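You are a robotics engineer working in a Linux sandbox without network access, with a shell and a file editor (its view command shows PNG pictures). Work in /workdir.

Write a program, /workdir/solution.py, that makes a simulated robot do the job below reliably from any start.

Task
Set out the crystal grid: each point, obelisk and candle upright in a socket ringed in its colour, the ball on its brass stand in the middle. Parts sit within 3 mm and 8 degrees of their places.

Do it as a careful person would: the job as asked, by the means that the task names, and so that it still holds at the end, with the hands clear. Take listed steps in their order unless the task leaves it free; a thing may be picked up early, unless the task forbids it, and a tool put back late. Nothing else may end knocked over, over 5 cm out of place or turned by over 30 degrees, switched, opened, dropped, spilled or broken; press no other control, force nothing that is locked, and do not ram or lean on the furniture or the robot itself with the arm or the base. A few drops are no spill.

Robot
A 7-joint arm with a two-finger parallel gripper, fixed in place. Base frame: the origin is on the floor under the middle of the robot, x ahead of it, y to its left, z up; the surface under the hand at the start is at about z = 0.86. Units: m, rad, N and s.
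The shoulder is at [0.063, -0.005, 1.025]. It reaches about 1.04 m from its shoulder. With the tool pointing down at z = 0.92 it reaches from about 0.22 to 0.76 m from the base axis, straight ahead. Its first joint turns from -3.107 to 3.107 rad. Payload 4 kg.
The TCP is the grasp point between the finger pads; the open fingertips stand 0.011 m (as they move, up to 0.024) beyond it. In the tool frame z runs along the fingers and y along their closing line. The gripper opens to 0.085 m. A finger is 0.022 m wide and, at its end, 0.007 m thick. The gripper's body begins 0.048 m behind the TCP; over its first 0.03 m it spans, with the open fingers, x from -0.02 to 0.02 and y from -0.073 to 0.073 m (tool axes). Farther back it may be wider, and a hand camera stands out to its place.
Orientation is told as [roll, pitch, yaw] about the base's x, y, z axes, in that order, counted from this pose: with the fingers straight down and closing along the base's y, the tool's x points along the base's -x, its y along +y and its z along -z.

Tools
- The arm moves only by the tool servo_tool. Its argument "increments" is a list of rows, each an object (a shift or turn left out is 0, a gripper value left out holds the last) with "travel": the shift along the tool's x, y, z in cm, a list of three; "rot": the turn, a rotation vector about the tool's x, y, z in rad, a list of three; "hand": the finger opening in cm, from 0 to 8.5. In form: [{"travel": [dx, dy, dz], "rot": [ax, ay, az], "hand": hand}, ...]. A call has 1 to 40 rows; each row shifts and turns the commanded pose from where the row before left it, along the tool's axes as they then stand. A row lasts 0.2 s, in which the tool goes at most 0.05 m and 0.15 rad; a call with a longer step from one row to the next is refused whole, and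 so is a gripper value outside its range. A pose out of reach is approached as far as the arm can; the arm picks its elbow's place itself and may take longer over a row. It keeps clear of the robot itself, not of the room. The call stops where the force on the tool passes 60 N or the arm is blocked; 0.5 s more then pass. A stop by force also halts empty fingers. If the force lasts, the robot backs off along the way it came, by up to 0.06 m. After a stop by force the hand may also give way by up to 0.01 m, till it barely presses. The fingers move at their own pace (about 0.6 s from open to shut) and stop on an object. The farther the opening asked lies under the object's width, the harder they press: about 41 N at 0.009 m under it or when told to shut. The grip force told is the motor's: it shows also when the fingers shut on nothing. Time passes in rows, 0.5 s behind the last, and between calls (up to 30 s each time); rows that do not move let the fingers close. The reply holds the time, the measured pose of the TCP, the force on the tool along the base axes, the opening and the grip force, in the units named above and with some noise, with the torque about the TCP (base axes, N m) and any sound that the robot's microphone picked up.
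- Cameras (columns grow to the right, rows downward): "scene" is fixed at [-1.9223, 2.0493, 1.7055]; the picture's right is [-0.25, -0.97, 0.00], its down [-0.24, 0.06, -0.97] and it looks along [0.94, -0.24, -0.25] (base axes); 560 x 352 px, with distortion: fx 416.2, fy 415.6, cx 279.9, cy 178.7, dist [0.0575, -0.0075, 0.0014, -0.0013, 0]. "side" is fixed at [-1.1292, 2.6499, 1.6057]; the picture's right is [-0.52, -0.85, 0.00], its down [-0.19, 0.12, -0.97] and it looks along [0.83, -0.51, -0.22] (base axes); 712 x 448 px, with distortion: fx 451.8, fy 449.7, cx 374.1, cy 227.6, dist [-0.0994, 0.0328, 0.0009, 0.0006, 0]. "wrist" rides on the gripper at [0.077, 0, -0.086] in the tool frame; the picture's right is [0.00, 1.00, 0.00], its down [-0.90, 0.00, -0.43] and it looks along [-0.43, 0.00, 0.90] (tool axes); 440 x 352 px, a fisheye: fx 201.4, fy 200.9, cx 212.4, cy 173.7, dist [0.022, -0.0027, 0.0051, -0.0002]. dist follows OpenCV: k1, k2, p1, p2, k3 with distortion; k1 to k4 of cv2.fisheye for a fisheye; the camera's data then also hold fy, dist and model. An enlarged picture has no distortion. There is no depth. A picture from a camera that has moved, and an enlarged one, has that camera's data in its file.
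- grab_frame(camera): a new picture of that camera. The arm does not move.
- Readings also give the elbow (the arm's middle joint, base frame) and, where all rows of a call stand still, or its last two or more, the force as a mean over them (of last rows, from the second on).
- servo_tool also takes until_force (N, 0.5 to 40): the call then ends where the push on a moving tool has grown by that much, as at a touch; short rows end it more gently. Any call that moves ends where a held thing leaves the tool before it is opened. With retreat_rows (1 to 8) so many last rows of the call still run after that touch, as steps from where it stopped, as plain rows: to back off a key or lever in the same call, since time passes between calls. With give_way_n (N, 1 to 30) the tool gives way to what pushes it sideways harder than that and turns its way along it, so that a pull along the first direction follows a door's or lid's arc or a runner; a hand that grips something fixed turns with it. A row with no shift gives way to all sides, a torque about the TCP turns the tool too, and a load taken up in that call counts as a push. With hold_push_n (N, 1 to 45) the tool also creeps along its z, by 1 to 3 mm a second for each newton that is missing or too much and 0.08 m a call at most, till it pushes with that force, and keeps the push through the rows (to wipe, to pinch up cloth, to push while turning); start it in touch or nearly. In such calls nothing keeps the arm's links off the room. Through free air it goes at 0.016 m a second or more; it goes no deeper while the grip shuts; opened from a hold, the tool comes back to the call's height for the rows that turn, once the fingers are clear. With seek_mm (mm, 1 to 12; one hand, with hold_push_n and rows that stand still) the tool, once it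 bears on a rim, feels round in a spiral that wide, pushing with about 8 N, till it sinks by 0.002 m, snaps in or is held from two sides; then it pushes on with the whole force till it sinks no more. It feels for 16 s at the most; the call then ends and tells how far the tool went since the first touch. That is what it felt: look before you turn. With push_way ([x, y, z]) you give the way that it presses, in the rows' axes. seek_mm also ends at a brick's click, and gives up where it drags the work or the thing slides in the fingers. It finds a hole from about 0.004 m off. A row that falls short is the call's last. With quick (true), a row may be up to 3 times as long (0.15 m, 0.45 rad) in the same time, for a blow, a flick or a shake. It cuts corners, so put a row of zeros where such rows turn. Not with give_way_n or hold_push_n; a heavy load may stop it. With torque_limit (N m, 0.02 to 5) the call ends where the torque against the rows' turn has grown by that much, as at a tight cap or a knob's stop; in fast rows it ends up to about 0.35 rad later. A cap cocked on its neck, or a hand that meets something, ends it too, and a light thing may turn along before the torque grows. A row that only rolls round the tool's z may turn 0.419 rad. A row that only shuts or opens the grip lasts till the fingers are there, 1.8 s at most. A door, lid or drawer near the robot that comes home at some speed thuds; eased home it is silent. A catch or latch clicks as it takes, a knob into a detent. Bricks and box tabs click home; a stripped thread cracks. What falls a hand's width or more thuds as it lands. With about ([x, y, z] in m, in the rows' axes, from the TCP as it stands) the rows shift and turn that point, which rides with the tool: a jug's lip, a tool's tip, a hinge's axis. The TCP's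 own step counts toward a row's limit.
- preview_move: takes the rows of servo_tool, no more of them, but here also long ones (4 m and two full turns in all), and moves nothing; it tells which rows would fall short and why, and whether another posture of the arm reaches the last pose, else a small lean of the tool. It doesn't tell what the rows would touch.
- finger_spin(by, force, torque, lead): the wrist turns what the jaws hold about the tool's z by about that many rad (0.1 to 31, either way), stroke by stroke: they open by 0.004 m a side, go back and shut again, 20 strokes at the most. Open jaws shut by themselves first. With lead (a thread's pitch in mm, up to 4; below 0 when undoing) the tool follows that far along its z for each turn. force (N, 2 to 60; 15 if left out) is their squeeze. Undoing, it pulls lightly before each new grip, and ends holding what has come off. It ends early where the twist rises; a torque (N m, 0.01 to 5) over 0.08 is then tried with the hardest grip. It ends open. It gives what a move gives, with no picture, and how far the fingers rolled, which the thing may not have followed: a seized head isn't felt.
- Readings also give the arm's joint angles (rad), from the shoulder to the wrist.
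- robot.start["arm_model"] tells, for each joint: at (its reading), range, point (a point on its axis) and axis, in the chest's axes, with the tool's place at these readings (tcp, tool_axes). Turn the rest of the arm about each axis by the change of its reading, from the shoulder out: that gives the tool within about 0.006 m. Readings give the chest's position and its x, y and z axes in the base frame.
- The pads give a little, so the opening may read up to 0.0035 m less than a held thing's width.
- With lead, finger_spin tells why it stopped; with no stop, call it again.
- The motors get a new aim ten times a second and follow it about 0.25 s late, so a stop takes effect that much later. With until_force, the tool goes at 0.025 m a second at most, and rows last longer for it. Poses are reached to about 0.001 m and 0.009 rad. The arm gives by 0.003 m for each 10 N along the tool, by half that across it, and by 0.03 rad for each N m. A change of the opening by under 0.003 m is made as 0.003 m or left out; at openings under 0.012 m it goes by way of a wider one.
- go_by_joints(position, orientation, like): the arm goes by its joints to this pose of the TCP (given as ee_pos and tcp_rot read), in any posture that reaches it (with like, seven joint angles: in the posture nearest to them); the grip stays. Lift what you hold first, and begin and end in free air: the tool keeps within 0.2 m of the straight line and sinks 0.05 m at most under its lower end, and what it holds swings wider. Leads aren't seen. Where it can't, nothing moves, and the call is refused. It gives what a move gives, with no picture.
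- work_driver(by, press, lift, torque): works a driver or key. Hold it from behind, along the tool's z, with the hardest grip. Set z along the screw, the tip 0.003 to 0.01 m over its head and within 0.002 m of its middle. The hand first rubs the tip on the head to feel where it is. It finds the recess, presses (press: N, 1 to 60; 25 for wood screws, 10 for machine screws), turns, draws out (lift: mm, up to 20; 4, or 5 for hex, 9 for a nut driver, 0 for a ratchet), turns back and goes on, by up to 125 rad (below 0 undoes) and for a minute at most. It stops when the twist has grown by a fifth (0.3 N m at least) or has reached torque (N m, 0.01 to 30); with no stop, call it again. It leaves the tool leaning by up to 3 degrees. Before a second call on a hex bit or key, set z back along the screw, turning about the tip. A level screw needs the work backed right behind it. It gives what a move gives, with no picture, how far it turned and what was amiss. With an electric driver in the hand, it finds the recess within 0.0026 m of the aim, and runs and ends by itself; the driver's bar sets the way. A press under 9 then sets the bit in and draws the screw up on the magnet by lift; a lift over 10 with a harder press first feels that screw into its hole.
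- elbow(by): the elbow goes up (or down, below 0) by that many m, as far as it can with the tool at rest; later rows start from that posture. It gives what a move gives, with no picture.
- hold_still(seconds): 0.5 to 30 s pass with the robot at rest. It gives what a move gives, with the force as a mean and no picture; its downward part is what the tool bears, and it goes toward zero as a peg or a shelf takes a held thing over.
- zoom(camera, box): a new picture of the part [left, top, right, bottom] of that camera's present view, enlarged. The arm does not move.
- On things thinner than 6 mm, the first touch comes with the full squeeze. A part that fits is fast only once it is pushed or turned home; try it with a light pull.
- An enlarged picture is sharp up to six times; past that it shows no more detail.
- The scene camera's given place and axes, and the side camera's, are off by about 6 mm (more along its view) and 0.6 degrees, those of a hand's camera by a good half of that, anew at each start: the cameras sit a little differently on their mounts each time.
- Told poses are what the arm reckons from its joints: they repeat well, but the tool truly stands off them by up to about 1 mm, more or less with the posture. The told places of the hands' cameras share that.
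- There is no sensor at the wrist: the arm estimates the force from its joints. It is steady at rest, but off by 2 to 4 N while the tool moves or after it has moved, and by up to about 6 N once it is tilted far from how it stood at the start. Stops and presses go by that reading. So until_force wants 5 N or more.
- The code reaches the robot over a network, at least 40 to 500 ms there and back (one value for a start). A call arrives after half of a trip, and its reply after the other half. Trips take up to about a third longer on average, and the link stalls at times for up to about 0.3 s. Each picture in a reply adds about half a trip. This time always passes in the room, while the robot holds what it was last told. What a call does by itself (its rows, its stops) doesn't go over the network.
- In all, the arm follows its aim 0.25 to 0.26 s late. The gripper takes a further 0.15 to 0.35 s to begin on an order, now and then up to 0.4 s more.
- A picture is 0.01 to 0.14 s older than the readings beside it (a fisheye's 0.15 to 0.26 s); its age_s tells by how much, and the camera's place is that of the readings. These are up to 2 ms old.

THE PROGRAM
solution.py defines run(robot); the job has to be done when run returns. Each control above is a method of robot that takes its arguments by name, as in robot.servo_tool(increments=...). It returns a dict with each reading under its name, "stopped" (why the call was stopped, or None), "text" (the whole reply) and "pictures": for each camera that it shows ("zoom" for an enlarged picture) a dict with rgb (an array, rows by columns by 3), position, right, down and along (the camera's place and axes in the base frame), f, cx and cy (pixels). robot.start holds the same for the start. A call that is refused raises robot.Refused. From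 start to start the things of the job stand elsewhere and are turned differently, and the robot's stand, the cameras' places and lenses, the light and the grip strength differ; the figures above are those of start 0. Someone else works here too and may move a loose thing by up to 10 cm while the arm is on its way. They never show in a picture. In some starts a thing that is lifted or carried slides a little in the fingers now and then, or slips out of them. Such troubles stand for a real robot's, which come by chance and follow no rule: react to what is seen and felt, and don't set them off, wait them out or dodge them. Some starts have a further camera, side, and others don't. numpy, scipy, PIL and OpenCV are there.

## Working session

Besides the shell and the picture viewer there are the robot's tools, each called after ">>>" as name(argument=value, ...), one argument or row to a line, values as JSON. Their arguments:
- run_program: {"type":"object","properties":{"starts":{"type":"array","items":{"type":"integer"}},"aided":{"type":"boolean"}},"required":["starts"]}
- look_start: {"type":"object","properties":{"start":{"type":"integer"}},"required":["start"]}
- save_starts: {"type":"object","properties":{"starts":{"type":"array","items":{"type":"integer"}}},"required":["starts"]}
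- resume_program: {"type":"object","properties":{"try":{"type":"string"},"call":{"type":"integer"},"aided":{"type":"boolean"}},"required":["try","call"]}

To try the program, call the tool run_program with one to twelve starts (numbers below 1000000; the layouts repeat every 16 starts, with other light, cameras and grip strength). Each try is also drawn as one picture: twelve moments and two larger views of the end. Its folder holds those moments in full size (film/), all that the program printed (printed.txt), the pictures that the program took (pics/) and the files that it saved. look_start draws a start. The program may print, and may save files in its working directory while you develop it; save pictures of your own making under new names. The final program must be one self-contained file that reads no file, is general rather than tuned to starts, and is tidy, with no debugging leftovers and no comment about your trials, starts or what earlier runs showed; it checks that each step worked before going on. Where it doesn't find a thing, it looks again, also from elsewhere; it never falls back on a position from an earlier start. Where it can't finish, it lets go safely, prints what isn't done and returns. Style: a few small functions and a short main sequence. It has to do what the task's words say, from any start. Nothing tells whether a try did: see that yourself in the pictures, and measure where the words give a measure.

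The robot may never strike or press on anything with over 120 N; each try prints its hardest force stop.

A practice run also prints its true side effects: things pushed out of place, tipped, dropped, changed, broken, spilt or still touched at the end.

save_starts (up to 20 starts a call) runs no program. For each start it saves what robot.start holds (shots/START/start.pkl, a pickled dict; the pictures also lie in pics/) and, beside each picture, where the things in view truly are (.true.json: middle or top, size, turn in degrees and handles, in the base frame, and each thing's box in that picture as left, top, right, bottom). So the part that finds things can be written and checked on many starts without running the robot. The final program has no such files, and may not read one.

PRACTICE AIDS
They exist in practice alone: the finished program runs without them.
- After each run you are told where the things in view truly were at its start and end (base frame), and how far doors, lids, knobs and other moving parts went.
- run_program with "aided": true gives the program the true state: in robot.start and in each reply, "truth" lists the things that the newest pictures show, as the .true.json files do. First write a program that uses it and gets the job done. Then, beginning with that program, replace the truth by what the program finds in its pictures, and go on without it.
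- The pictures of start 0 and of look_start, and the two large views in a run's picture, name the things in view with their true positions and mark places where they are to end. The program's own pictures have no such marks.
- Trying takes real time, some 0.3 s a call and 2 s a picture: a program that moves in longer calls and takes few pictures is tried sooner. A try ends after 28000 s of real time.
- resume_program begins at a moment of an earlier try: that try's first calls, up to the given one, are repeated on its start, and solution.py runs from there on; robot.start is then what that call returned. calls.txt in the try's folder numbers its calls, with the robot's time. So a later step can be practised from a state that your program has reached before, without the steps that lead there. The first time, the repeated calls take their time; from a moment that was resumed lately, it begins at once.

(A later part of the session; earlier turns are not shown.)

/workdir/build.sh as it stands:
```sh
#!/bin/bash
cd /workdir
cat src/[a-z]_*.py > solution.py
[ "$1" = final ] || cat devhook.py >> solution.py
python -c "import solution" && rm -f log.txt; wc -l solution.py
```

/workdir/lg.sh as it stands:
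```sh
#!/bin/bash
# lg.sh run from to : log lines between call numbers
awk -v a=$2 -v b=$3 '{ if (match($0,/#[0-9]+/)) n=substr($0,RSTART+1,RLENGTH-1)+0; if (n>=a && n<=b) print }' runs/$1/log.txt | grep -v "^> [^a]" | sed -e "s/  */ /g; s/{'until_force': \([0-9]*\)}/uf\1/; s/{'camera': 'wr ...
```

>>> resume_program(
  try="023_start48",
  call=276,
)

```text
start 48: the program ran to its end; ended at 550 s after 6 calls; force stops 0; side effects: cg obelisk1 is still touched; picture: runs/025_start48/film.png
truly, at the start (base frame, m): amethyst point middle [0.365, 0.488, 0.89], turned -30.0 degrees; rose quartz point middle [0.462, 0.078, 0.89], turned 34.0 degrees; citrine point middle [0.315, 0.393, 0.89], turned -89.0 degrees; aventurine point middle [0.563, 0.069, 0.89], turned 96.0 degrees; sodalite point middle [0.335, 0.526, 0.89], turned 66.0 degrees; jasper point middle [0.416, 0.046, 0.89], turned 62.0 degrees; agate obelisk middle [0.689, -0.023, 0.883], turned -155.0 degrees; spell candle middle [0.192, 0.422, 0.891], turned 50.0 degrees; agate obelisk middle [0.526, 0.414, 0.883], turned -141.0 degrees; spell candle middle [0.555, 0.286, 0.891], turned -49.0 degrees; agate obelisk middle [0.129, 0.374, 0.883], turned 49.0 degrees; spell candle middle [0.597, 0.009, 0.891], turned 58.0 degrees; ball stand middle [0.633, 0.065, 0.876], turned -59.0 degrees; crystal ball middle [0.545, -0.115, 0.878], turned 126.0 degrees; grid board middle [0.387, 0.236, 0.87], turned -48.0 degrees; stand block middle [0.541, 0.126, 0.867], turned -48.0 degrees
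truly, at the end (base frame, m): amethyst point middle [0.425, 0.271, 0.9], turned -138.0 degrees; rose quartz point middle [0.376, 0.287, 0.9], turned 42.0 degrees; citrine point middle [0.338, 0.252, 0.9], turned -18.0 degrees; aventurine point middle [0.349, 0.202, 0.9], turned -138.0 degrees; sodalite point middle [0.398, 0.185, 0.9], turned -18.0 degrees; jasper point middle [0.437, 0.22, 0.9], turned 162.0 degrees; agate obelisk middle [0.689, -0.023, 0.883], turned -155.0 degrees; spell candle middle [0.192, 0.422, 0.891], turned 50.0 degrees; agate obelisk middle [0.479, 0.376, 0.973], turned -109.0 degrees; spell candle middle [0.555, 0.286, 0.891], turned -49.0 degrees; agate obelisk middle [0.31, 0.167, 0.893], turned 42.0 degrees; spell candle middle [0.597, 0.009, 0.891], turned 58.0 degrees; ball stand middle [0.633, 0.065, 0.876], turned -59.0 degrees; crystal ball middle [0.545, -0.115, 0.878], turned 126.0 degrees; grid board middle [0.387, 0.236, 0.87], turned -48.0 degrees; black salt jar lid middle [0.642, 0.238, 0.942], turned -59.0 degrees
[0.566 0.4   0.986] [ 1.11   1.061  0.094  0.801  0.916  1.637 -1.939]
[0.489 0.373 0.991] [ 0.372  1.052 -0.562  0.546 -0.009  1.918 -1.086]
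[0.505 0.336 0.992] [ 0.309  1.042 -0.552  0.567  0.     1.936 -1.025]
[0.489 0.373 0.992] [ 0.37   1.045 -0.552  0.559 -0.021  1.906 -1.077]
[0.475 0.443 0.986] [ 1.251  1.072  0.073  0.777  0.88   1.773 -2.018]
[0.488 0.373 0.991] [ 0.374  1.045 -0.538  0.559 -0.03   1.908 -1.08 ]
```

```bash
cd /workdir && ./build.sh
```

```text
1646 solution.py
```

>>> run_program(
  starts=[112,113,114,115,116,117,118,119],
)

```text
start 112: the program ran to its end; ended at 621 s after 314 calls; force stops 0; side effects: none; picture: runs/026_start112/film.png
truly, at the start (base frame, m): amethyst point middle [0.365, 0.489, 0.89], turned -30.0 degrees; rose quartz point middle [0.462, 0.078, 0.89], turned 34.0 degrees; citrine point middle [0.315, 0.393, 0.89], turned -89.0 degrees; aventurine point middle [0.563, 0.069, 0.89], turned 96.0 degrees; sodalite point middle [0.334, 0.526, 0.89], turned 66.0 degrees; jasper point middle [0.416, 0.047, 0.89], turned 62.0 degrees; agate obelisk middle [0.689, -0.023, 0.883], turned -155.0 degrees; spell candle middle [0.192, 0.422, 0.891], turned 50.0 degrees; agate obelisk middle [0.526, 0.414, 0.883], turned -141.0 degrees; spell candle middle [0.555, 0.286, 0.891], turned -49.0 degrees; agate obelisk middle [0.129, 0.374, 0.883], turned 49.0 degrees; spell candle middle [0.597, 0.009, 0.891], turned 58.0 degrees; ball stand middle [0.633, 0.065, 0.876], turned -59.0 degrees; crystal ball middle [0.545, -0.115, 0.878], turned 126.0 degrees; cork ring middle [0.529, 0.021, 0.864], turned -48.0 degrees; stand block middle [0.541, 0.126, 0.867], turned -48.0 degrees
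truly, at the end (base frame, m): amethyst point middle [0.426, 0.272, 0.9], turned -138.0 degrees; rose quartz point middle [0.376, 0.287, 0.9], turned -18.0 degrees; citrine point middle [0.338, 0.253, 0.9], turned -78.0 degrees; aventurine point middle [0.348, 0.202, 0.9], turned -138.0 degrees; sodalite point middle [0.398, 0.186, 0.9], turned -18.0 degrees; jasper point middle [0.437, 0.221, 0.9], turned 162.0 degrees; agate obelisk middle [0.486, 0.205, 0.893], turned 72.0 degrees; spell candle middle [0.464, 0.307, 0.901], turned 17.0 degrees; agate obelisk middle [0.31, 0.167, 0.893], turned -138.0 degrees; spell candle middle [0.288, 0.269, 0.901], turned -51.0 degrees; agate obelisk middle [0.365, 0.339, 0.893], turned 102.0 degrees; spell candle middle [0.409, 0.135, 0.901], turned 100.0 degrees; crystal ball middle [0.387, 0.237, 0.918], turned 168.0 degrees; grid board middle [0.387, 0.237, 0.87], turned -48.0 degrees; black salt jar lid middle [0.642, 0.238, 0.942], turned -59.0 degrees; stand block middle [0.541, 0.126, 0.867], turned -48.0 degrees
truly, parts that move: cauldron handle turns from 0 (shut) to 207 (open) degrees: -0 at the start, -0 to -0 on the way, -0 at the end
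The crystal grid is set out.

start 113: the program ran to its end; ended at 579 s after 324 calls; force stops 0; side effects: none; picture: runs/026_start113/film.png
truly, at the start (base frame, m): amethyst point middle [0.77, 0.164, 0.89], turned 3.0 degrees; rose quartz point middle [0.627, -0.283, 0.89], turned -101.0 degrees; citrine point middle [0.587, 0.222, 0.89], turned -180.0 degrees; aventurine point middle [0.555, -0.301, 0.89], turned -108.0 degrees; sodalite point middle [0.472, 0.279, 0.89], turned 28.0 degrees; jasper point middle [0.566, -0.371, 0.89], turned 41.0 degrees; agate obelisk middle [0.666, -0.13, 0.883], turned -106.0 degrees; spell candle middle [0.477, 0.37, 0.891], turned 37.0 degrees; agate obelisk middle [0.535, 0.216, 0.883], turned -127.0 degrees; spell candle middle [0.523, -0.164, 0.891], turned -120.0 degrees; agate obelisk middle [0.699, 0.209, 0.883], turned 151.0 degrees; spell candle middle [0.474, -0.184, 0.891], turned -73.0 degrees; ball stand middle [0.789, -0.018, 0.876], turned 58.0 degrees; crystal ball middle [0.49, -0.311, 0.878], turned -178.0 degrees; grid board middle [0.563, 0.043, 0.87], turned -89.0 degrees
truly, at the end (base frame, m): amethyst point middle [0.615, 0.045, 0.9], turned 62.0 degrees; rose quartz point middle [0.589, 0.089, 0.9], turned -59.0 degrees; citrine point middle [0.537, 0.087, 0.9], turned -119.0 degrees; aventurine point middle [0.511, 0.042, 0.9], turned 1.0 degrees; sodalite point middle [0.539, -0.003, 0.9], turned -59.0 degrees; jasper point middle [0.591, -0.002, 0.9], turned 1.0 degrees; agate obelisk middle [0.46, 0.041, 0.893], turned -89.0 degrees; spell candle middle [0.513, -0.048, 0.901], turned 8.0 degrees; agate obelisk middle [0.618, -0.046, 0.893], turned 122.0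 degrees; spell candle middle [0.668, 0.046, 0.901], turned -88.0 degrees; agate obelisk middle [0.614, 0.134, 0.893], turned 151.0 degrees; spell candle middle [0.51, 0.132, 0.901], turned -116.0 degrees; ball stand middle [0.564, 0.042, 0.887], turned 45.0 degrees; crystal ball middle [0.564, 0.042, 0.918], turned -88.0 degrees; grid board middle [0.564, 0.043, 0.87], turned -89.0 degrees; stand block middle [0.608, -0.141, 0.867], turned -89.0 degrees
truly, parts that move: cauldron handle turns from 0 (shut) to 207 (open) degrees: -0 at the start, -0 to -0 on the way, -0 at the end
rose quartz point: stopped in row 4: the held thing left the tool; the commanded pose is now the measured one
The crystal grid is set out.

start 114: the program ran to its end; ended at 515 s after 303 calls; force stops 0; side effects: none; picture: runs/026_start114/film.png
truly, at the start (base frame, m): amethyst point middle [0.362, 0.631, 0.89], turned -135.0 degrees; rose quartz point middle [0.495, 0.091, 0.89], turned 158.0 degrees; citrine point middle [0.456, 0.484, 0.89], turned -133.0 degrees; aventurine point middle [0.456, -0.033, 0.89], turned -33.0 degrees; sodalite point middle [0.551, 0.52, 0.89], turned -21.0 degrees; jasper point middle [0.563, 0.047, 0.89], turned -83.0 degrees; agate obelisk middle [0.532, -0.06, 0.883], turned 79.0 degrees; spell candle middle [0.506, 0.459, 0.891], turned 56.0 degrees; agate obelisk middle [0.555, 0.461, 0.883], turned 82.0 degrees; spell candle middle [0.572, -0.133, 0.891], turned -173.0 degrees; agate obelisk middle [0.626, 0.625, 0.883], turned 50.0 degrees; spell candle middle [0.466, -0.088, 0.891], turned -126.0 degrees; ball stand middle [0.622, -0.032, 0.876], turned -54.0 degrees; crystal ball middle [0.441, 0.074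, 0.878], turned 59.0 degrees; grid board middle [0.522, 0.278, 0.87], turned -82.0 degrees; stand block middle [0.588, 0.1, 0.867], turned -82.0 degrees
truly, at the end (base frame, m): amethyst point middle [0.574, 0.285, 0.9], turned -172.0 degrees; rose quartz point middle [0.542, 0.326, 0.9], turned 128.0 degrees; citrine point middle [0.49, 0.318, 0.9], turned 128.0 degrees; aventurine point middle [0.471, 0.27, 0.9], turned 68.0 degrees; sodalite point middle [0.503, 0.23, 0.9], turned 8.0 degrees; jasper point middle [0.555, 0.237, 0.9], turned -112.0 degrees; agate obelisk middle [0.42, 0.264, 0.893], turned 98.0 degrees; spell candle middle [0.458, 0.36, 0.901], turned 109.0 degrees; agate obelisk middle [0.587, 0.196, 0.893], turned 38.0 degrees; spell candle middle [0.484, 0.181, 0.901], turned 150.0 degrees; agate obelisk middle [0.561, 0.374, 0.893], turned -22.0 degrees; spell candle middle [0.626, 0.292, 0.901], turned -103.0 degrees; crystal ball middle [0.522, 0.278, 0.918], turned 111.0 degrees; grid board middle [0.522, 0.278, 0.87], turned -82.0 degrees; stand block middle [0.588, 0.1, 0.867], turned -82.0 degrees; cork ring middle [0.519, 0.02, 0.864], turned -82.0 degrees
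truly, parts that move: cauldron handle turns from 0 (shut) to 207 (open) degrees: -0 at the start, -0 to -0 on the way, -0 at the end
The crystal grid is set out.

start 115: the program ran to its end; ended at 573 s after 306 calls; force stops 0; side effects: none; picture: runs/026_start115/film.png
truly, at the start (base frame, m): amethyst point middle [0.529, 0.31, 0.89], turned 158.0 degrees; rose quartz point middle [0.411, -0.353, 0.89], turned -92.0 degrees; citrine point middle [0.55, 0.182, 0.89], turned -169.0 degrees; aventurine point middle [0.46, -0.345, 0.89], turned -15.0 degrees; sodalite point middle [0.636, 0.186, 0.89], turned -71.0 degrees; jasper point middle [0.608, -0.319, 0.89], turned -76.0 degrees; agate obelisk middle [0.515, -0.22, 0.883], turned 4.0 degrees; spell candle middle [0.6, 0.146, 0.891], turned -143.0 degrees; agate obelisk middle [0.593, 0.225, 0.883], turned 23.0 degrees; spell candle middle [0.504, -0.173, 0.891], turned -102.0 degrees; agate obelisk middle [0.743, 0.044, 0.883], turned 137.0 degrees; spell candle middle [0.562, -0.262, 0.891], turned 176.0 degrees; ball stand middle [0.658, -0.227, 0.876], turned 158.0 degrees; crystal ball middle [0.429, -0.284, 0.878], turned -111.0 degrees; grid board middle [0.559, -0.011, 0.87], turned -95.0 degrees; stand block middle [0.583, -0.199, 0.867], turned -95.0 degrees
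truly, at the end (base frame, m): amethyst point middle [0.611, -0.016, 0.9], turned 175.0 degrees; rose quartz point middle [0.589, 0.031, 0.9], turned -65.0 degrees; citrine point middle [0.537, 0.036, 0.9], turned -125.0 degrees; aventurine point middle [0.507, -0.006, 0.9], turned 54.0 degrees; sodalite point middle [0.529, -0.054, 0.9], turned 175.0 degrees; jasper point middle [0.58, -0.058, 0.9], turned -6.0 degrees; agate obelisk middle [0.603, -0.106, 0.893], turned -66.0 degrees; spell candle middle [0.515, 0.083, 0.901], turned 152.0 degrees; agate obelisk middle [0.619, 0.074, 0.893], turned 145.0 degrees; spell candle middle [0.663, -0.021, 0.901], turned -62.0 degrees; agate obelisk middle [0.455, -0.002, 0.893], turned 85.0 degrees; spell candle middle [0.499, -0.096, 0.901], turned -66.0 degrees; crystal ball middle [0.558, -0.012, 0.918], turned -12.0 degrees; grid board middle [0.559, -0.011, 0.87], turned -95.0 degrees; stand block middle [0.583, -0.199, 0.867], turned -95.0 degrees; black salt jar lid middle [0.734, -0.197, 0.942], turned -106.0 degrees
truly, parts that move: cauldron handle turns from 0 (shut) to 207 (open) degrees: -0 at the start, -0 to -0 on the way, -0 at the end
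The crystal grid is set out.

start 116: the program ran to its end; ended at 850 s after 424 calls; force stops 0; side effects: none; picture: runs/026_start116/film.png
truly, at the start (base frame, m): amethyst point middle [0.494, 0.382, 0.89], turned 180.0 degrees; rose quartz point middle [0.667, -0.221, 0.89], turned -16.0 degrees; citrine point middle [0.55, 0.382, 0.89], turned 175.0 degrees; aventurine point middle [0.599, -0.232, 0.89], turned -96.0 degrees; sodalite point middle [0.533, 0.455, 0.89], turned -125.0 degrees; jasper point middle [0.556, -0.037, 0.89], turned 47.0 degrees; agate obelisk middle [0.498, -0.041, 0.883], turned -6.0 degrees; spell candle middle [0.597, 0.431, 0.891], turned -178.0 degrees; agate obelisk middle [0.741, 0.31, 0.883], turned 54.0 degrees; spell candle middle [0.798, 0.082, 0.891], turned 112.0 degrees; agate obelisk middle [0.647, 0.385, 0.883], turned 128.0 degrees; spell candle middle [0.492, -0.14, 0.891], turned 17.0 degrees; ball stand middle [0.56, -0.118, 0.876], turned 170.0 degrees; crystal ball middle [0.647, -0.124, 0.878], turned -149.0 degrees; cork ring middle [0.56, -0.097, 0.864], turned -85.0 degrees; stand block middle [0.633, -0.02, 0.867], turned -85.0 degrees
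truly, at the end (base frame, m): amethyst point middle [0.628, 0.166, 0.9], turned -175.0 degrees; rose quartz point middle [0.598, 0.208, 0.9], turned 5.0 degrees; citrine point middle [0.546, 0.204, 0.9], turned -175.0 degrees; aventurine point middle [0.524, 0.156, 0.9], turned -55.0 degrees; sodalite point middle [0.555, 0.114, 0.9], turned 65.0 degrees; jasper point middle [0.607, 0.118, 0.9], turned 65.0 degrees; agate obelisk middle [0.636, 0.075, 0.893], turned -55.0 degrees; spell candle middle [0.515, 0.246, 0.901], turned 113.0 degrees; agate obelisk middle [0.62, 0.256, 0.893], turned 65.0 degrees; spell candle middle [0.534, 0.066, 0.901], turned -152.0 degrees; agate obelisk middle [0.473, 0.151, 0.893], turned 95.0 degrees; spell candle middle [0.68, 0.171, 0.901], turned 37.0 degrees; crystal ball middle [0.576, 0.16, 0.918], turned -84.0 degrees; grid board middle [0.576, 0.161, 0.87], turned -85.0 degrees; stand block middle [0.633, -0.02, 0.867], turned -85.0 degrees; cork ring middle [0.56, -0.096, 0.864], turned -84.0 degrees
truly, parts that move: cauldron handle turns from 0 (shut) to 207 (open) degrees: -0 at the start, -0 to -0 on the way, -0 at the end
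rose quartz point: stopped in row 19: the held thing left the tool; the commanded pose is now the measured one
rose quartz point: it is not where it was
citrine point: it slipped out of the fingers
citrine point: stopped in row 2: the held thing left the tool; the commanded pose is now the measured one
sodalite point: stopped in row 4: the held thing left the tool; the commanded pose is now the measured one
obelisk: it slipped out of the fingers
obelisk: stopped in row 3: the held thing left the tool; the commanded pose is now the measured one
stand: stopped in row 12: the held thing left the tool; the commanded pose is now the measured one
The crystal grid is set out.

start 117: the program ran to its end; ended at 756 s after 388 calls; force stops 0; side effects: none; picture: runs/026_start117/film.png
truly, at the start (base frame, m): amethyst point middle [0.639, 0.385, 0.89], turned -13.0 degrees; rose quartz point middle [0.682, -0.054, 0.89], turned 15.0 degrees; citrine point middle [0.61, 0.436, 0.89], turned 99.0 degrees; aventurine point middle [0.523, 0.001, 0.89], turned -135.0 degrees; sodalite point middle [0.663, 0.432, 0.89], turned -113.0 degrees; jasper point middle [0.501, -0.066, 0.89], turned 115.0 degrees; agate obelisk middle [0.591, -0.112, 0.883], turned 103.0 degrees; spell candle middle [0.535, 0.587, 0.891], turned -155.0 degrees; agate obelisk middle [0.513, 0.406, 0.883], turned -112.0 degrees; spell candle middle [0.608, -0.158, 0.891], turned -180.0 degrees; agate obelisk middle [0.569, 0.474, 0.883], turned 77.0 degrees; spell candle middle [0.608, -0.215, 0.891], turned 7.0 degrees; ball stand middle [0.584, 0.014, 0.876], turned -160.0 degrees; crystal ball middle [0.671, -0.212, 0.878], turned -134.0 degrees; cork ring middle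 [0.581, -0.051, 0.864], turned -89.0 degrees; stand block middle [0.66, 0.02, 0.867], turned -89.0 degrees
truly, at the end (base frame, m): amethyst point middle [0.67, 0.206, 0.9], turned -59.0 degrees; rose quartz point middle [0.644, 0.251, 0.9], turned 61.0 degrees; citrine point middle [0.592, 0.25, 0.9], turned 121.0 degrees; aventurine point middle [0.567, 0.204, 0.9], turned -119.0 degrees; sodalite point middle [0.593, 0.16, 0.9], turned -59.0 degrees; jasper point middle [0.645, 0.16, 0.9], turned -119.0 degrees; agate obelisk middle [0.67, 0.296, 0.893], turned -119.0 degrees; spell candle middle [0.567, 0.114, 0.901], turned -154.0 degrees; agate obelisk middle [0.671, 0.115, 0.893], turned 121.0 degrees; spell candle middle [0.722, 0.207, 0.901], turned -103.0 degrees; agate obelisk middle [0.514, 0.204, 0.893], turned 1.0 degrees; spell candle middle [0.565, 0.294, 0.901], turned -125.0 degrees; ball stand middle [0.618, 0.205, 0.887], turned -159.0 degrees; crystal ball middle [0.618, 0.205, 0.918], turned -178.0 degrees; grid board middle [0.618, 0.205, 0.87], turned -89.0 degrees; stand block middle [0.66, 0.02, 0.867], turned -89.0 degrees
truly, parts that move: cauldron handle turns from 0 (shut) to 207 (open) degrees: -0 at the start, -0 to -0 on the way, -0 at the end
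jasper point: stopped in row 5: the held thing left the tool; the commanded pose is now the measured one
obelisk: stopped in row 6: the held thing left the tool; the commanded pose is now the measured one
obelisk: stopped in row 11: the held thing left the tool; the commanded pose is now the measured one
The crystal grid is set out.

start 118: the program ran to its end; ended at 712 s after 379 calls; force stops 0; side effects: none; picture: runs/026_start118/film.png
truly, at the start (base frame, m): amethyst point middle [0.642, 0.325, 0.89], turned -153.0 degrees; rose quartz point middle [0.676, -0.225, 0.89], turned 50.0 degrees; citrine point middle [0.764, 0.184, 0.89], turned 180.0 degrees; aventurine point middle [0.702, -0.3, 0.89], turned -48.0 degrees; sodalite point middle [0.458, 0.291, 0.89], turned -177.0 degrees; jasper point middle [0.528, -0.296, 0.89], turned 88.0 degrees; agate obelisk middle [0.628, -0.297, 0.883], turned -21.0 degrees; spell candle middle [0.782, 0.236, 0.891], turned -103.0 degrees; agate obelisk middle [0.593, 0.352, 0.883], turned 39.0 degrees; spell candle middle [0.487, -0.216, 0.891], turned -109.0 degrees; agate obelisk middle [0.436, 0.392, 0.883], turned 70.0 degrees; spell candle middle [0.588, -0.235, 0.891], turned 139.0 degrees; ball stand middle [0.65, -0.148, 0.876], turned 44.0 degrees; crystal ball middle [0.532, -0.095, 0.878], turned -51.0 degrees; grid board middle [0.59, 0.097, 0.87], turned -84.0 degrees
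truly, at the end (base frame, m): amethyst point middle [0.642, 0.103, 0.9], turned -114.0 degrees; rose quartz point middle [0.611, 0.145, 0.9], turned 66.0 degrees; citrine point middle [0.56, 0.14, 0.9], turned -174.0 degrees; aventurine point middle [0.539, 0.092, 0.9], turned 6.0 degrees; sodalite point middle [0.569, 0.05, 0.9], turned 126.0 degrees; jasper point middle [0.621, 0.055, 0.9], turned 126.0 degrees; agate obelisk middle [0.651, 0.013, 0.893], turned -54.0 degrees; spell candle middle [0.547, 0.002, 0.901], turned -67.0 degrees; agate obelisk middle [0.487, 0.087, 0.893], turned 6.0 degrees; spell candle middle [0.529, 0.182, 0.901], turned -119.0 degrees; agate obelisk middle [0.633, 0.193, 0.893], turned -114.0 degrees; spell candle middle [0.694, 0.108, 0.901], turned 160.0 degrees; ball stand middle [0.59, 0.098, 0.887], turned 108.0 degrees; crystal ball middle [0.59, 0.098, 0.918], turned 58.0 degrees; grid board middle [0.59, 0.097, 0.87], turned -84.0 degrees; stand block middle [0.648, -0.083, 0.867], turned -84.0 degrees
truly, parts that move: cauldron handle turns from 0 (shut) to 207 (open) degrees: -0 at the start, -0 to -0 on the way, -0 at the end
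aventurine point: stopped in row 15: the held thing left the tool; the commanded pose is now the measured one
sodalite point: stopped in row 6: the held thing left the tool; the commanded pose is now the measured one
obelisk: stopped in row 9: the held thing left the tool; the commanded pose is now the measured one
The crystal grid is set out.

start 119: the program ran to its end; ended at 577 s after 314 calls; force stops 0; side effects: none; picture: runs/026_start119/film.png
truly, at the start (base frame, m): amethyst point middle [0.617, 0.347, 0.89], turned 87.0 degrees; rose quartz point middle [0.511, -0.048, 0.89], turned 96.0 degrees; citrine point middle [0.633, 0.415, 0.89], turned 166.0 degrees; aventurine point middle [0.635, -0.324, 0.89], turned -89.0 degrees; sodalite point middle [0.576, 0.452, 0.89], turned -8.0 degrees; jasper point middle [0.539, -0.252, 0.89], turned -71.0 degrees; agate obelisk middle [0.441, -0.096, 0.883], turned -93.0 degrees; spell candle middle [0.696, 0.332, 0.891], turned -63.0 degrees; agate obelisk middle [0.551, 0.383, 0.883], turned -176.0 degrees; spell candle middle [0.675, -0.091, 0.891], turned 165.0 degrees; agate obelisk middle [0.762, 0.28, 0.883], turned -56.0 degrees; spell candle middle [0.58, -0.166, 0.891], turned 47.0 degrees; ball stand middle [0.556, -0.072, 0.874], turned -82.0 degrees; crystal ball middle [0.632, -0.225, 0.878], turned 53.0 degrees; cork ring middle [0.537, -0.143, 0.864], turned -93.0 degrees; stand block middle [0.614, -0.08, 0.867], turned -83.0 degrees
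truly, at the end (base frame, m): amethyst point middle [0.645, 0.106, 0.9], turned 57.0 degrees; rose quartz point middle [0.621, 0.152, 0.9], turned 116.0 degrees; citrine point middle [0.569, 0.156, 0.9], turned 177.0 degrees; aventurine point middle [0.54, 0.112, 0.9], turned -3.0 degrees; sodalite point middle [0.564, 0.066, 0.9], turned -63.0 degrees; jasper point middle [0.616, 0.062, 0.9], turned -63.0 degrees; agate obelisk middle [0.65, 0.196, 0.893], turned -33.0 degrees; spell candle middle [0.546, 0.202, 0.901], turned -141.0 degrees; agate obelisk middle [0.639, 0.016, 0.893], turned 120.0 degrees; spell candle middle [0.697, 0.103, 0.901], turned 147.0 degrees; agate obelisk middle [0.489, 0.116, 0.893], turned -94.0 degrees; spell candle middle [0.535, 0.023, 0.901], turned 103.0 degrees; ball stand middle [0.592, 0.109, 0.887], turned 75.0 degrees; crystal ball middle [0.592, 0.109, 0.918], turned -40.0 degrees; grid board middle [0.592, 0.109, 0.87], turned -93.0 degrees; stand block middle [0.614, -0.08, 0.867], turned -83.0 degrees
truly, parts that move: cauldron handle turns from 0 (shut) to 207 (open) degrees: -0 at the start, -0 to -0 on the way, -0 at the end
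The crystal grid is set out.
```

```bash
cd /workdir && python sm.py 026 | cut -c1-170
```

```text
026_start112 {'sight': 0.62, 'close': 0.69, 'board': 0.82, 'hold': 0.67, 'seat1': 0.71, 'seat3': 0.43}
     #79 
026_start113 {'sight': 0.52, 'close': 0.6, 'board': 0.84, 'hold': 0.7, 'seat1': 0.59, 'seat3': 0.44}
     #95 rose insert stopped in row 4: the held thing left the tool; the commanded pose is now
     #106 sight 0.5 rose [ 624. -288. 885.] 0.53
     #233 obel seek [-0.0005, 0.0012, -0.0091]
026_start114 {'sight': 0.6, 'close': 0.74, 'board': 0.82, 'hold': 0.59, 'seat1': 0.66, 'seat3': 0.4}
026_start115 {'sight': 0.63, 'close': 0.8, 'board': 0.84, 'hold': 0.71, 'seat1': 0.71, 'seat3': 0.46}
     #232 cand seek [-0.0023, 0.0013, -0.0005]
026_start116 {'sight': 0.54, 'close': 0.52, 'board': 0.76, 'hold': 0.68, 'seat1': 0.7, 'seat3': 0.43}
     #94 rose insert stopped in row 19: the held thing left the tool; the commanded pose is no
     #96 rose close_look it is not where it was merit 0.11
     #106 sight 0.5 rose [578. 211. 891.] 0.70 TILT 90
     #143 citr insert it slipped out of the fingers 
     #144 citr close_look stopped in row 2: the held thing left the tool; the commanded pose is
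     #182 soda insert stopped in row 4: the held thing left the tool; the commanded pose is now
     #193 sight 0.5 soda [572. 466. 871.] 0.75 TILT 90
     #195 soda cost 8.53 w 23 tilt 12/12
     #290 obel insert it slipped out of the fingers 
     #291 obel close_look stopped in row 3: the held thing left the tool; the commanded pose is
     #364 stan insert stopped in row 12: the held thing left the tool; the commanded pose is no
     #374 sight 0.36 stan [ 588. -108. 878.] 0.54 TILT 49
     #395 stand dfoot [-1.42 -0.18 4.18] drot [ 0.12 -0.19 0.01] fit 0.55 0.78 SLID
026_start117 {'sight': 0.63, 'close': 0.75, 'board': 0.83, 'hold': 0.73, 'seat1': 0.72, 'seat3': 0.44}
     #155 jasp insert stopped in row 5: the held thing left the tool; the commanded pose is now
     #166 sight 0.5 jasp [502. -20. 871.] 0.78 TILT 90
     #233 obel insert stopped in row 6: the held thing left the tool; the commanded pose is now
     #243 sight 0.5 obel [559. 394. 870.] 0.73 TILT 92
     #251 obel set_down stopped in row 11: the held thing left the tool; the commanded pose is 
     #261 sight 0.5 obel [522. 359. 870.] 0.74 TILT 92
     #342 candle dfoot [-0.08 0.24 5.4 ] drot [-0.02 0.32 0. ] fit 0.46 0.73 SLID
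026_start118 {'sight': 0.48, 'close': 0.79, 'board': 0.84, 'hold': 0.67, 'seat1': 0.72, 'seat3': 0.4}
     #128 aven insert stopped in row 15: the held thing left the tool; the commanded pose is no
     #138 sight 0.36 aven [586. 40. 905.] 0.48
     #160 soda insert stopped in row 6: the held thing left the tool; the commanded pose is now
     #170 sight 0.5 soda [458. 291. 885.] 0.72
     #209 obel insert stopped in row 9: the held thing left the tool; the commanded pose is now
     #219 sight 0.36 obel [591. 244. 879.] 0.57 TILT 133
     #273 obel seek [-0.0003, 0.0002, -0.009]
026_start119 {'sight': 0.53, 'close': 0.76, 'board': 0.82, 'hold': 0.7, 'seat1': 0.61, 'seat3': 0.41}
     #121 aven cost 11.43 w 20 tilt 27/27
```

```bash
cd /workdir && ./lg.sh 026_start116 135 160 200; echo; ./lg.sh 026_start116 284 296 200
```

```text
 #135 t273 servo n11 5.0 p [549.6 383.6 996.3] err [-0.32 1.62 0.05] F [-2.5 -1.1 -0.9] open 49.6 g 0.0 q1 0.66 
 #136 zoom box [177, 124, 249, 196]}
< close_look 0.1s citrine point merit 0.85 
< choose_move 0.1s cost 0.18 w 20 tilt 0/0 q[ 0.66 0.86 0. 0.99 -0. 1.3 -0.23] goalq[ 0.4 0.63 0. 1.41 -0. 1.1 0.22] goalz 1.0
 #137 t275 servo n3 3.8 p [549.6 383.1 987.3] err [-0.03 1.22 0.21] F [-2.4 0. -0.1] open 37.6 g 0.1 q1 0.66 
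 #138 t279 servo n5 uf10 p [549. 382.3 905.9] err [-0.63 0.42 -0.35] F [-2.5 1.4 0.2] open 37.6 g 0.1 q1 0.66 
 #139 t281 servo n1 0 p [549. 382.2 906.2] err [-0.63 0.32 -0.05] F [-2.5 1.2 0.4] open 19.9 g 38.7 q1 0.66 
< pick_up 0.0s 
 #140 t282 servo n6 p [ 549.4 382.7 1010.5] err [-0.23 0.82 -0.75] F [-0.7 0.1 -1. ] open 19.9 g 39.2 q1 0.66 
 #141 t285 servo n9 p [ 546.4 204.1 1011.2] err [0.73 0.58 0. ] F [-1.4 1.7 -1.6] open 19.9 g 39.2 q1 0.36 
 #142 zoom box [158, 53, 358, 253]}
 board d[ 0.4 -0.39 0.64] yaw -0.04 fit 0.89
 #143 t289 servo n4 uf10 p [547. 203.8 953.7] err [ 0.9 0.65 15.8 ] F [-2.5 -0.5 2.9] open 0.0 g 29.0 q1 0.36 row 4: the held thing left the tool
 TEXT row 4: the held thing left the tool; the commanded pose is now the measured one
! TROUBLE insert it slipped out of the fingers 
! TROUBLE advance it slipped out of the fingers 
< free_hand 0.0s 
> advance:citrine point
< choose_move 0.0s cost 0.23 w 20 tilt 0/0 q[ 0.4 0.63 0. 1.41 -0. 1.1 0.22] goalq[ 0.4 0.63 0. 1.41 -0. 1.11 0.22] goalz 1.0
 #144 t290 servo n2 p [546.4 203.7 987.9] err [-0.6 -0.1 -2.32] F [-1.2 0.1 -2.2] open 0.0 g 31.5 q1 0.36 row 2: the held thing left the tool
 TEXT row 2: the held thing left the tool; the commanded pose is now the measured one
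! TROUBLE close_look row 2: the held thing left the tool; the commanded pose is now the measured one merit 0.85
! TROUBLE advance row 2: the held thing left the tool; the commanded pose is now the measured one 
< free_hand 0.0s 
> advance:citrine point
< choose_move 0.0s cost 0.23 w 20 tilt 0/0 q[ 0.4 0.63 0. 1.41 -0. 1.1 0.22] goalq[ 0.4 0.63 0. 1.41 -0. 1.11 0.22] goalz 1.0
 #145 t291 servo n3 5.0 p [ 545.9 203.9 1005.4] err [-0.13 0.13 0.09] F [-1.2 0. -1.5] open 49.6 g 0.1 q1 0.36 
 #146 zoom box [176, 124, 248, 196]}
< close_look 0.1s citrine point merit 0.78 
< choose_move 0.0s cost 0.20 w 20 tilt 0/0 q[ 0.4 0.62 0. 1.42 -0. 1.1 0.22] goalq[ 0.4 0.63 0. 1.41 -0. 1.11 0.22] goalz 1.0
 #147 t293 servo n3 3.8 p [545.5 203. 986.7] err [-0.08 0.21 -0.39] F [-1.3 0.4 -1.6] open 37.6 g 0.1 q1 0.36 
 #148 t297 servo n4 uf10 p [545.4 202.5 915.4] err [-0.18 -0.29 0.09] F [-1.4 -0.1 0.4] open 37.6 g 0.1 q1 0.36 
 #149 t298 servo n1 0 p [545.6 202.5 915.6] err [ 0.02 -0.29 0.29] F [-1.1 0.1 0.7] open 19.9 g 38.4 q1 0.35 
< pick_up 0.0s 
 #150 t300 servo n5 p [ 545.4 202.6 1012.6] err [-0.18 -0.19 1.01] F [-2.2 0.2 -1.4] open 19.9 g 38.6 q1 0.36 
 #151 t301 servo n3 p [ 546.1 203.3 1011.8] err [-0.23 -0.02 0.26] F [-1.7 -0.1 -1.2] open 19.9 g 38.1 q1 0.35 
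 #152 zoom box [157, 54, 357, 254]}
 board d[-0.26 -0.14 -0.28] yaw 0.02 fit 0.89
 #153 t305 servo n4 uf10 p [546.3 202.9 938.4] err [ 0.24 -0.26 0.44] F [-2. 1. 0.8] open 19.9 g 39.1 q1 0.35 
 #154 zoom box [156, 148, 268, 260]}
< measure_hold 0.3s point dfoot [-0.35 -0.11 -0.97] drot [ 0.33 0.32 -0.01] fit 0.78 0.78
 board d[-0.38 -0.16 -0.19] yaw 0.02 fit 0.95
 #155 t307 servo n1 uf13 p [546.3 203. 931.5] err [ 0.23 -0.45 0.7 ] F [-2.2 0.4 0.6] open 19.9 g 38.7 q1 0.35 
 #156 t308 servo n1 uf13 p [545.3 203.7 928.1] err [-0.65 -0.08 0.3 ] F [-1.7 0.5 0.7] open 19.9 g 39.3 q1 0.36 
 #157 t312 servo n21 uf12 p [545.9 203.6 915.6] err [-0.93 0.19 18.8 ] F [-3. 0. 0.] open 19.9 g 38.8 q1 0.36 row 15: FORCE
< lower_into 0.0s point True foot [-0.09 0.24 0.8 ]
 #158 t313 servo n1 3.19 p [545.9 203.6 915.5] err [ 0. 0. -0.1] F [-2.6 0.1 -0.4] open 31.6 g 0.0 q1 0.36 
 #159 t314 servo n4 p [546.1 203.5 989.3] err [ 0.2 -0.1 -0.33] F [-1.3 -0.3 -0.2] open 31.6 g 0.1 q1 0.35 
 #160 zoom box [156, 111, 268, 223]}
 board d[ 0.04 -0.04 0. ] yaw -0.02 fit 0.96
< is_seated 0.0s citrine point True n1 0.75 [-0.48 0.15 0. ] 0.2
< insert 0.5s 
< advance 0.7s 
> advance:aventurine point
< choose_move 0.1s cost 0.87 w 20 tilt 0/0 q[-0.41 0.77 0. 1.16 -0. 1.21 0.31] goalq[ 0.32 0.55 0. 1.56 -0. 1.04 0.29] goalz 1.0

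 #284 t565 servo n3 3.8 p [498.2 -40.1 987.5] err [0.04 0.49 0.46] F [-1.9 -0.2 -0.6] open 37.9 g 0.0 q1 -0.04 
 #285 t569 servo n5 uf10 p [497.9 -40.7 899.8] err [-0.26 -0.11 -0.45] F [-2.1 0.1 -0.1] open 37.9 g 0.0 q1 -0.05 
 #286 t571 servo n1 0 p [497.9 -40.7 899.9] err [-0.26 -0.11 -0.35] F [-2.1 0.1 0.1] open 18.4 g 38.9 q1 -0.05 
< pick_up 0.0s 
 #287 t573 servo n6 p [ 498.1 -40.4 1004.8] err [-0.06 0.19 -0.12] F [-1.3 -0.1 -1.5] open 18.4 g 38.0 q1 -0.04 
 #288 t576 servo n11 p [ 636.9 76.1 1004.1] err [ 0.13 -0.29 -0.8 ] F [-3. -0.5 -1.1] open 18.4 g 38.5 q1 0.23 
 #289 zoom box [112, 128, 312, 328]}
 board d[-0.48 0.48 -0.32] yaw 0.03 fit 0.91
 #290 t579 servo n4 uf10 p [636.6 77.1 939.7] err [0.27 0.2 8.5 ] F [-2.5 -0.3 1. ] open 0.0 g 29.4 q1 0.24 row 4: the held thing left the tool
 TEXT row 4: the held thing left the tool; the commanded pose is now the measured one
! TROUBLE insert it slipped out of the fingers 
! TROUBLE advance it slipped out of the fingers 
< free_hand 0.0s 
> advance:obelisk
< choose_move 0.1s cost 0.38 w 20 tilt 0/0 q[ 0.13 0.75 0. 1.18 -0. 1.21 -1.09] goalq[ 0.13 0.75 0. 1.18 -0. 1.2 -1.09] goalz 1.0
 #291 t580 servo n3 p [635.9 77. 974.7] err [ -0.7 -0.1 -15.53] F [-2. -0.8 -1. ] open 0.0 g 31.3 q1 0.24 row 3: the held thing left the tool
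 TEXT row 3: the held thing left the tool; the commanded pose is now the measured one
! TROUBLE close_look row 3: the held thing left the tool; the commanded pose is now the measured one merit 0.88
! TROUBLE advance row 3: the held thing left the tool; the commanded pose is now the measured one 
< free_hand 0.0s 
> advance:obelisk
< choose_move 0.1s cost 0.38 w 20 tilt 0/0 q[ 0.13 0.75 0. 1.18 -0. 1.21 -1.09] goalq[ 0.13 0.75 0. 1.18 -0. 1.2 -1.09] goalz 1.0
 #292 t582 servo n1 p [635.7 76.9 989.7] err [-0.2 -0.1 -0.51] F [-1.8 -1.2 -1.5] open 0.0 g 30.9 q1 0.24 
 #293 t583 servo n3 5.0 p [636.7 76.6 999.9] err [-0.22 0.41 0.04] F [-1.3 -1.4 -1.9] open 50.4 g 0.0 q1 0.24 
 #294 zoom box [176, 123, 248, 195]}
< close_look 0.1s obelisk merit 0.81 
< choose_move 0.1s cost 0.38 w 20 tilt 0/0 q[ 0.13 0.75 0. 1.18 -0. 1.21 -1.09] goalq[ 0.13 0.75 0. 1.18 -0. 1.2 -1.09] goalz 1.0
 #295 t585 servo n3 3.8 p [636.9 76.5 986.7] err [ 0.1 -0.03 -0.25] F [-1.8 -0.3 -0.6] open 38.4 g 0.1 q1 0.24 
 #296 t588 servo n4 uf10 p [637.2 76.4 909.3] err [ 0.4 -0.13 -0.56] F [-2.7 0.5 0. ] open 38.4 g 0.1 q1 0.24 
```

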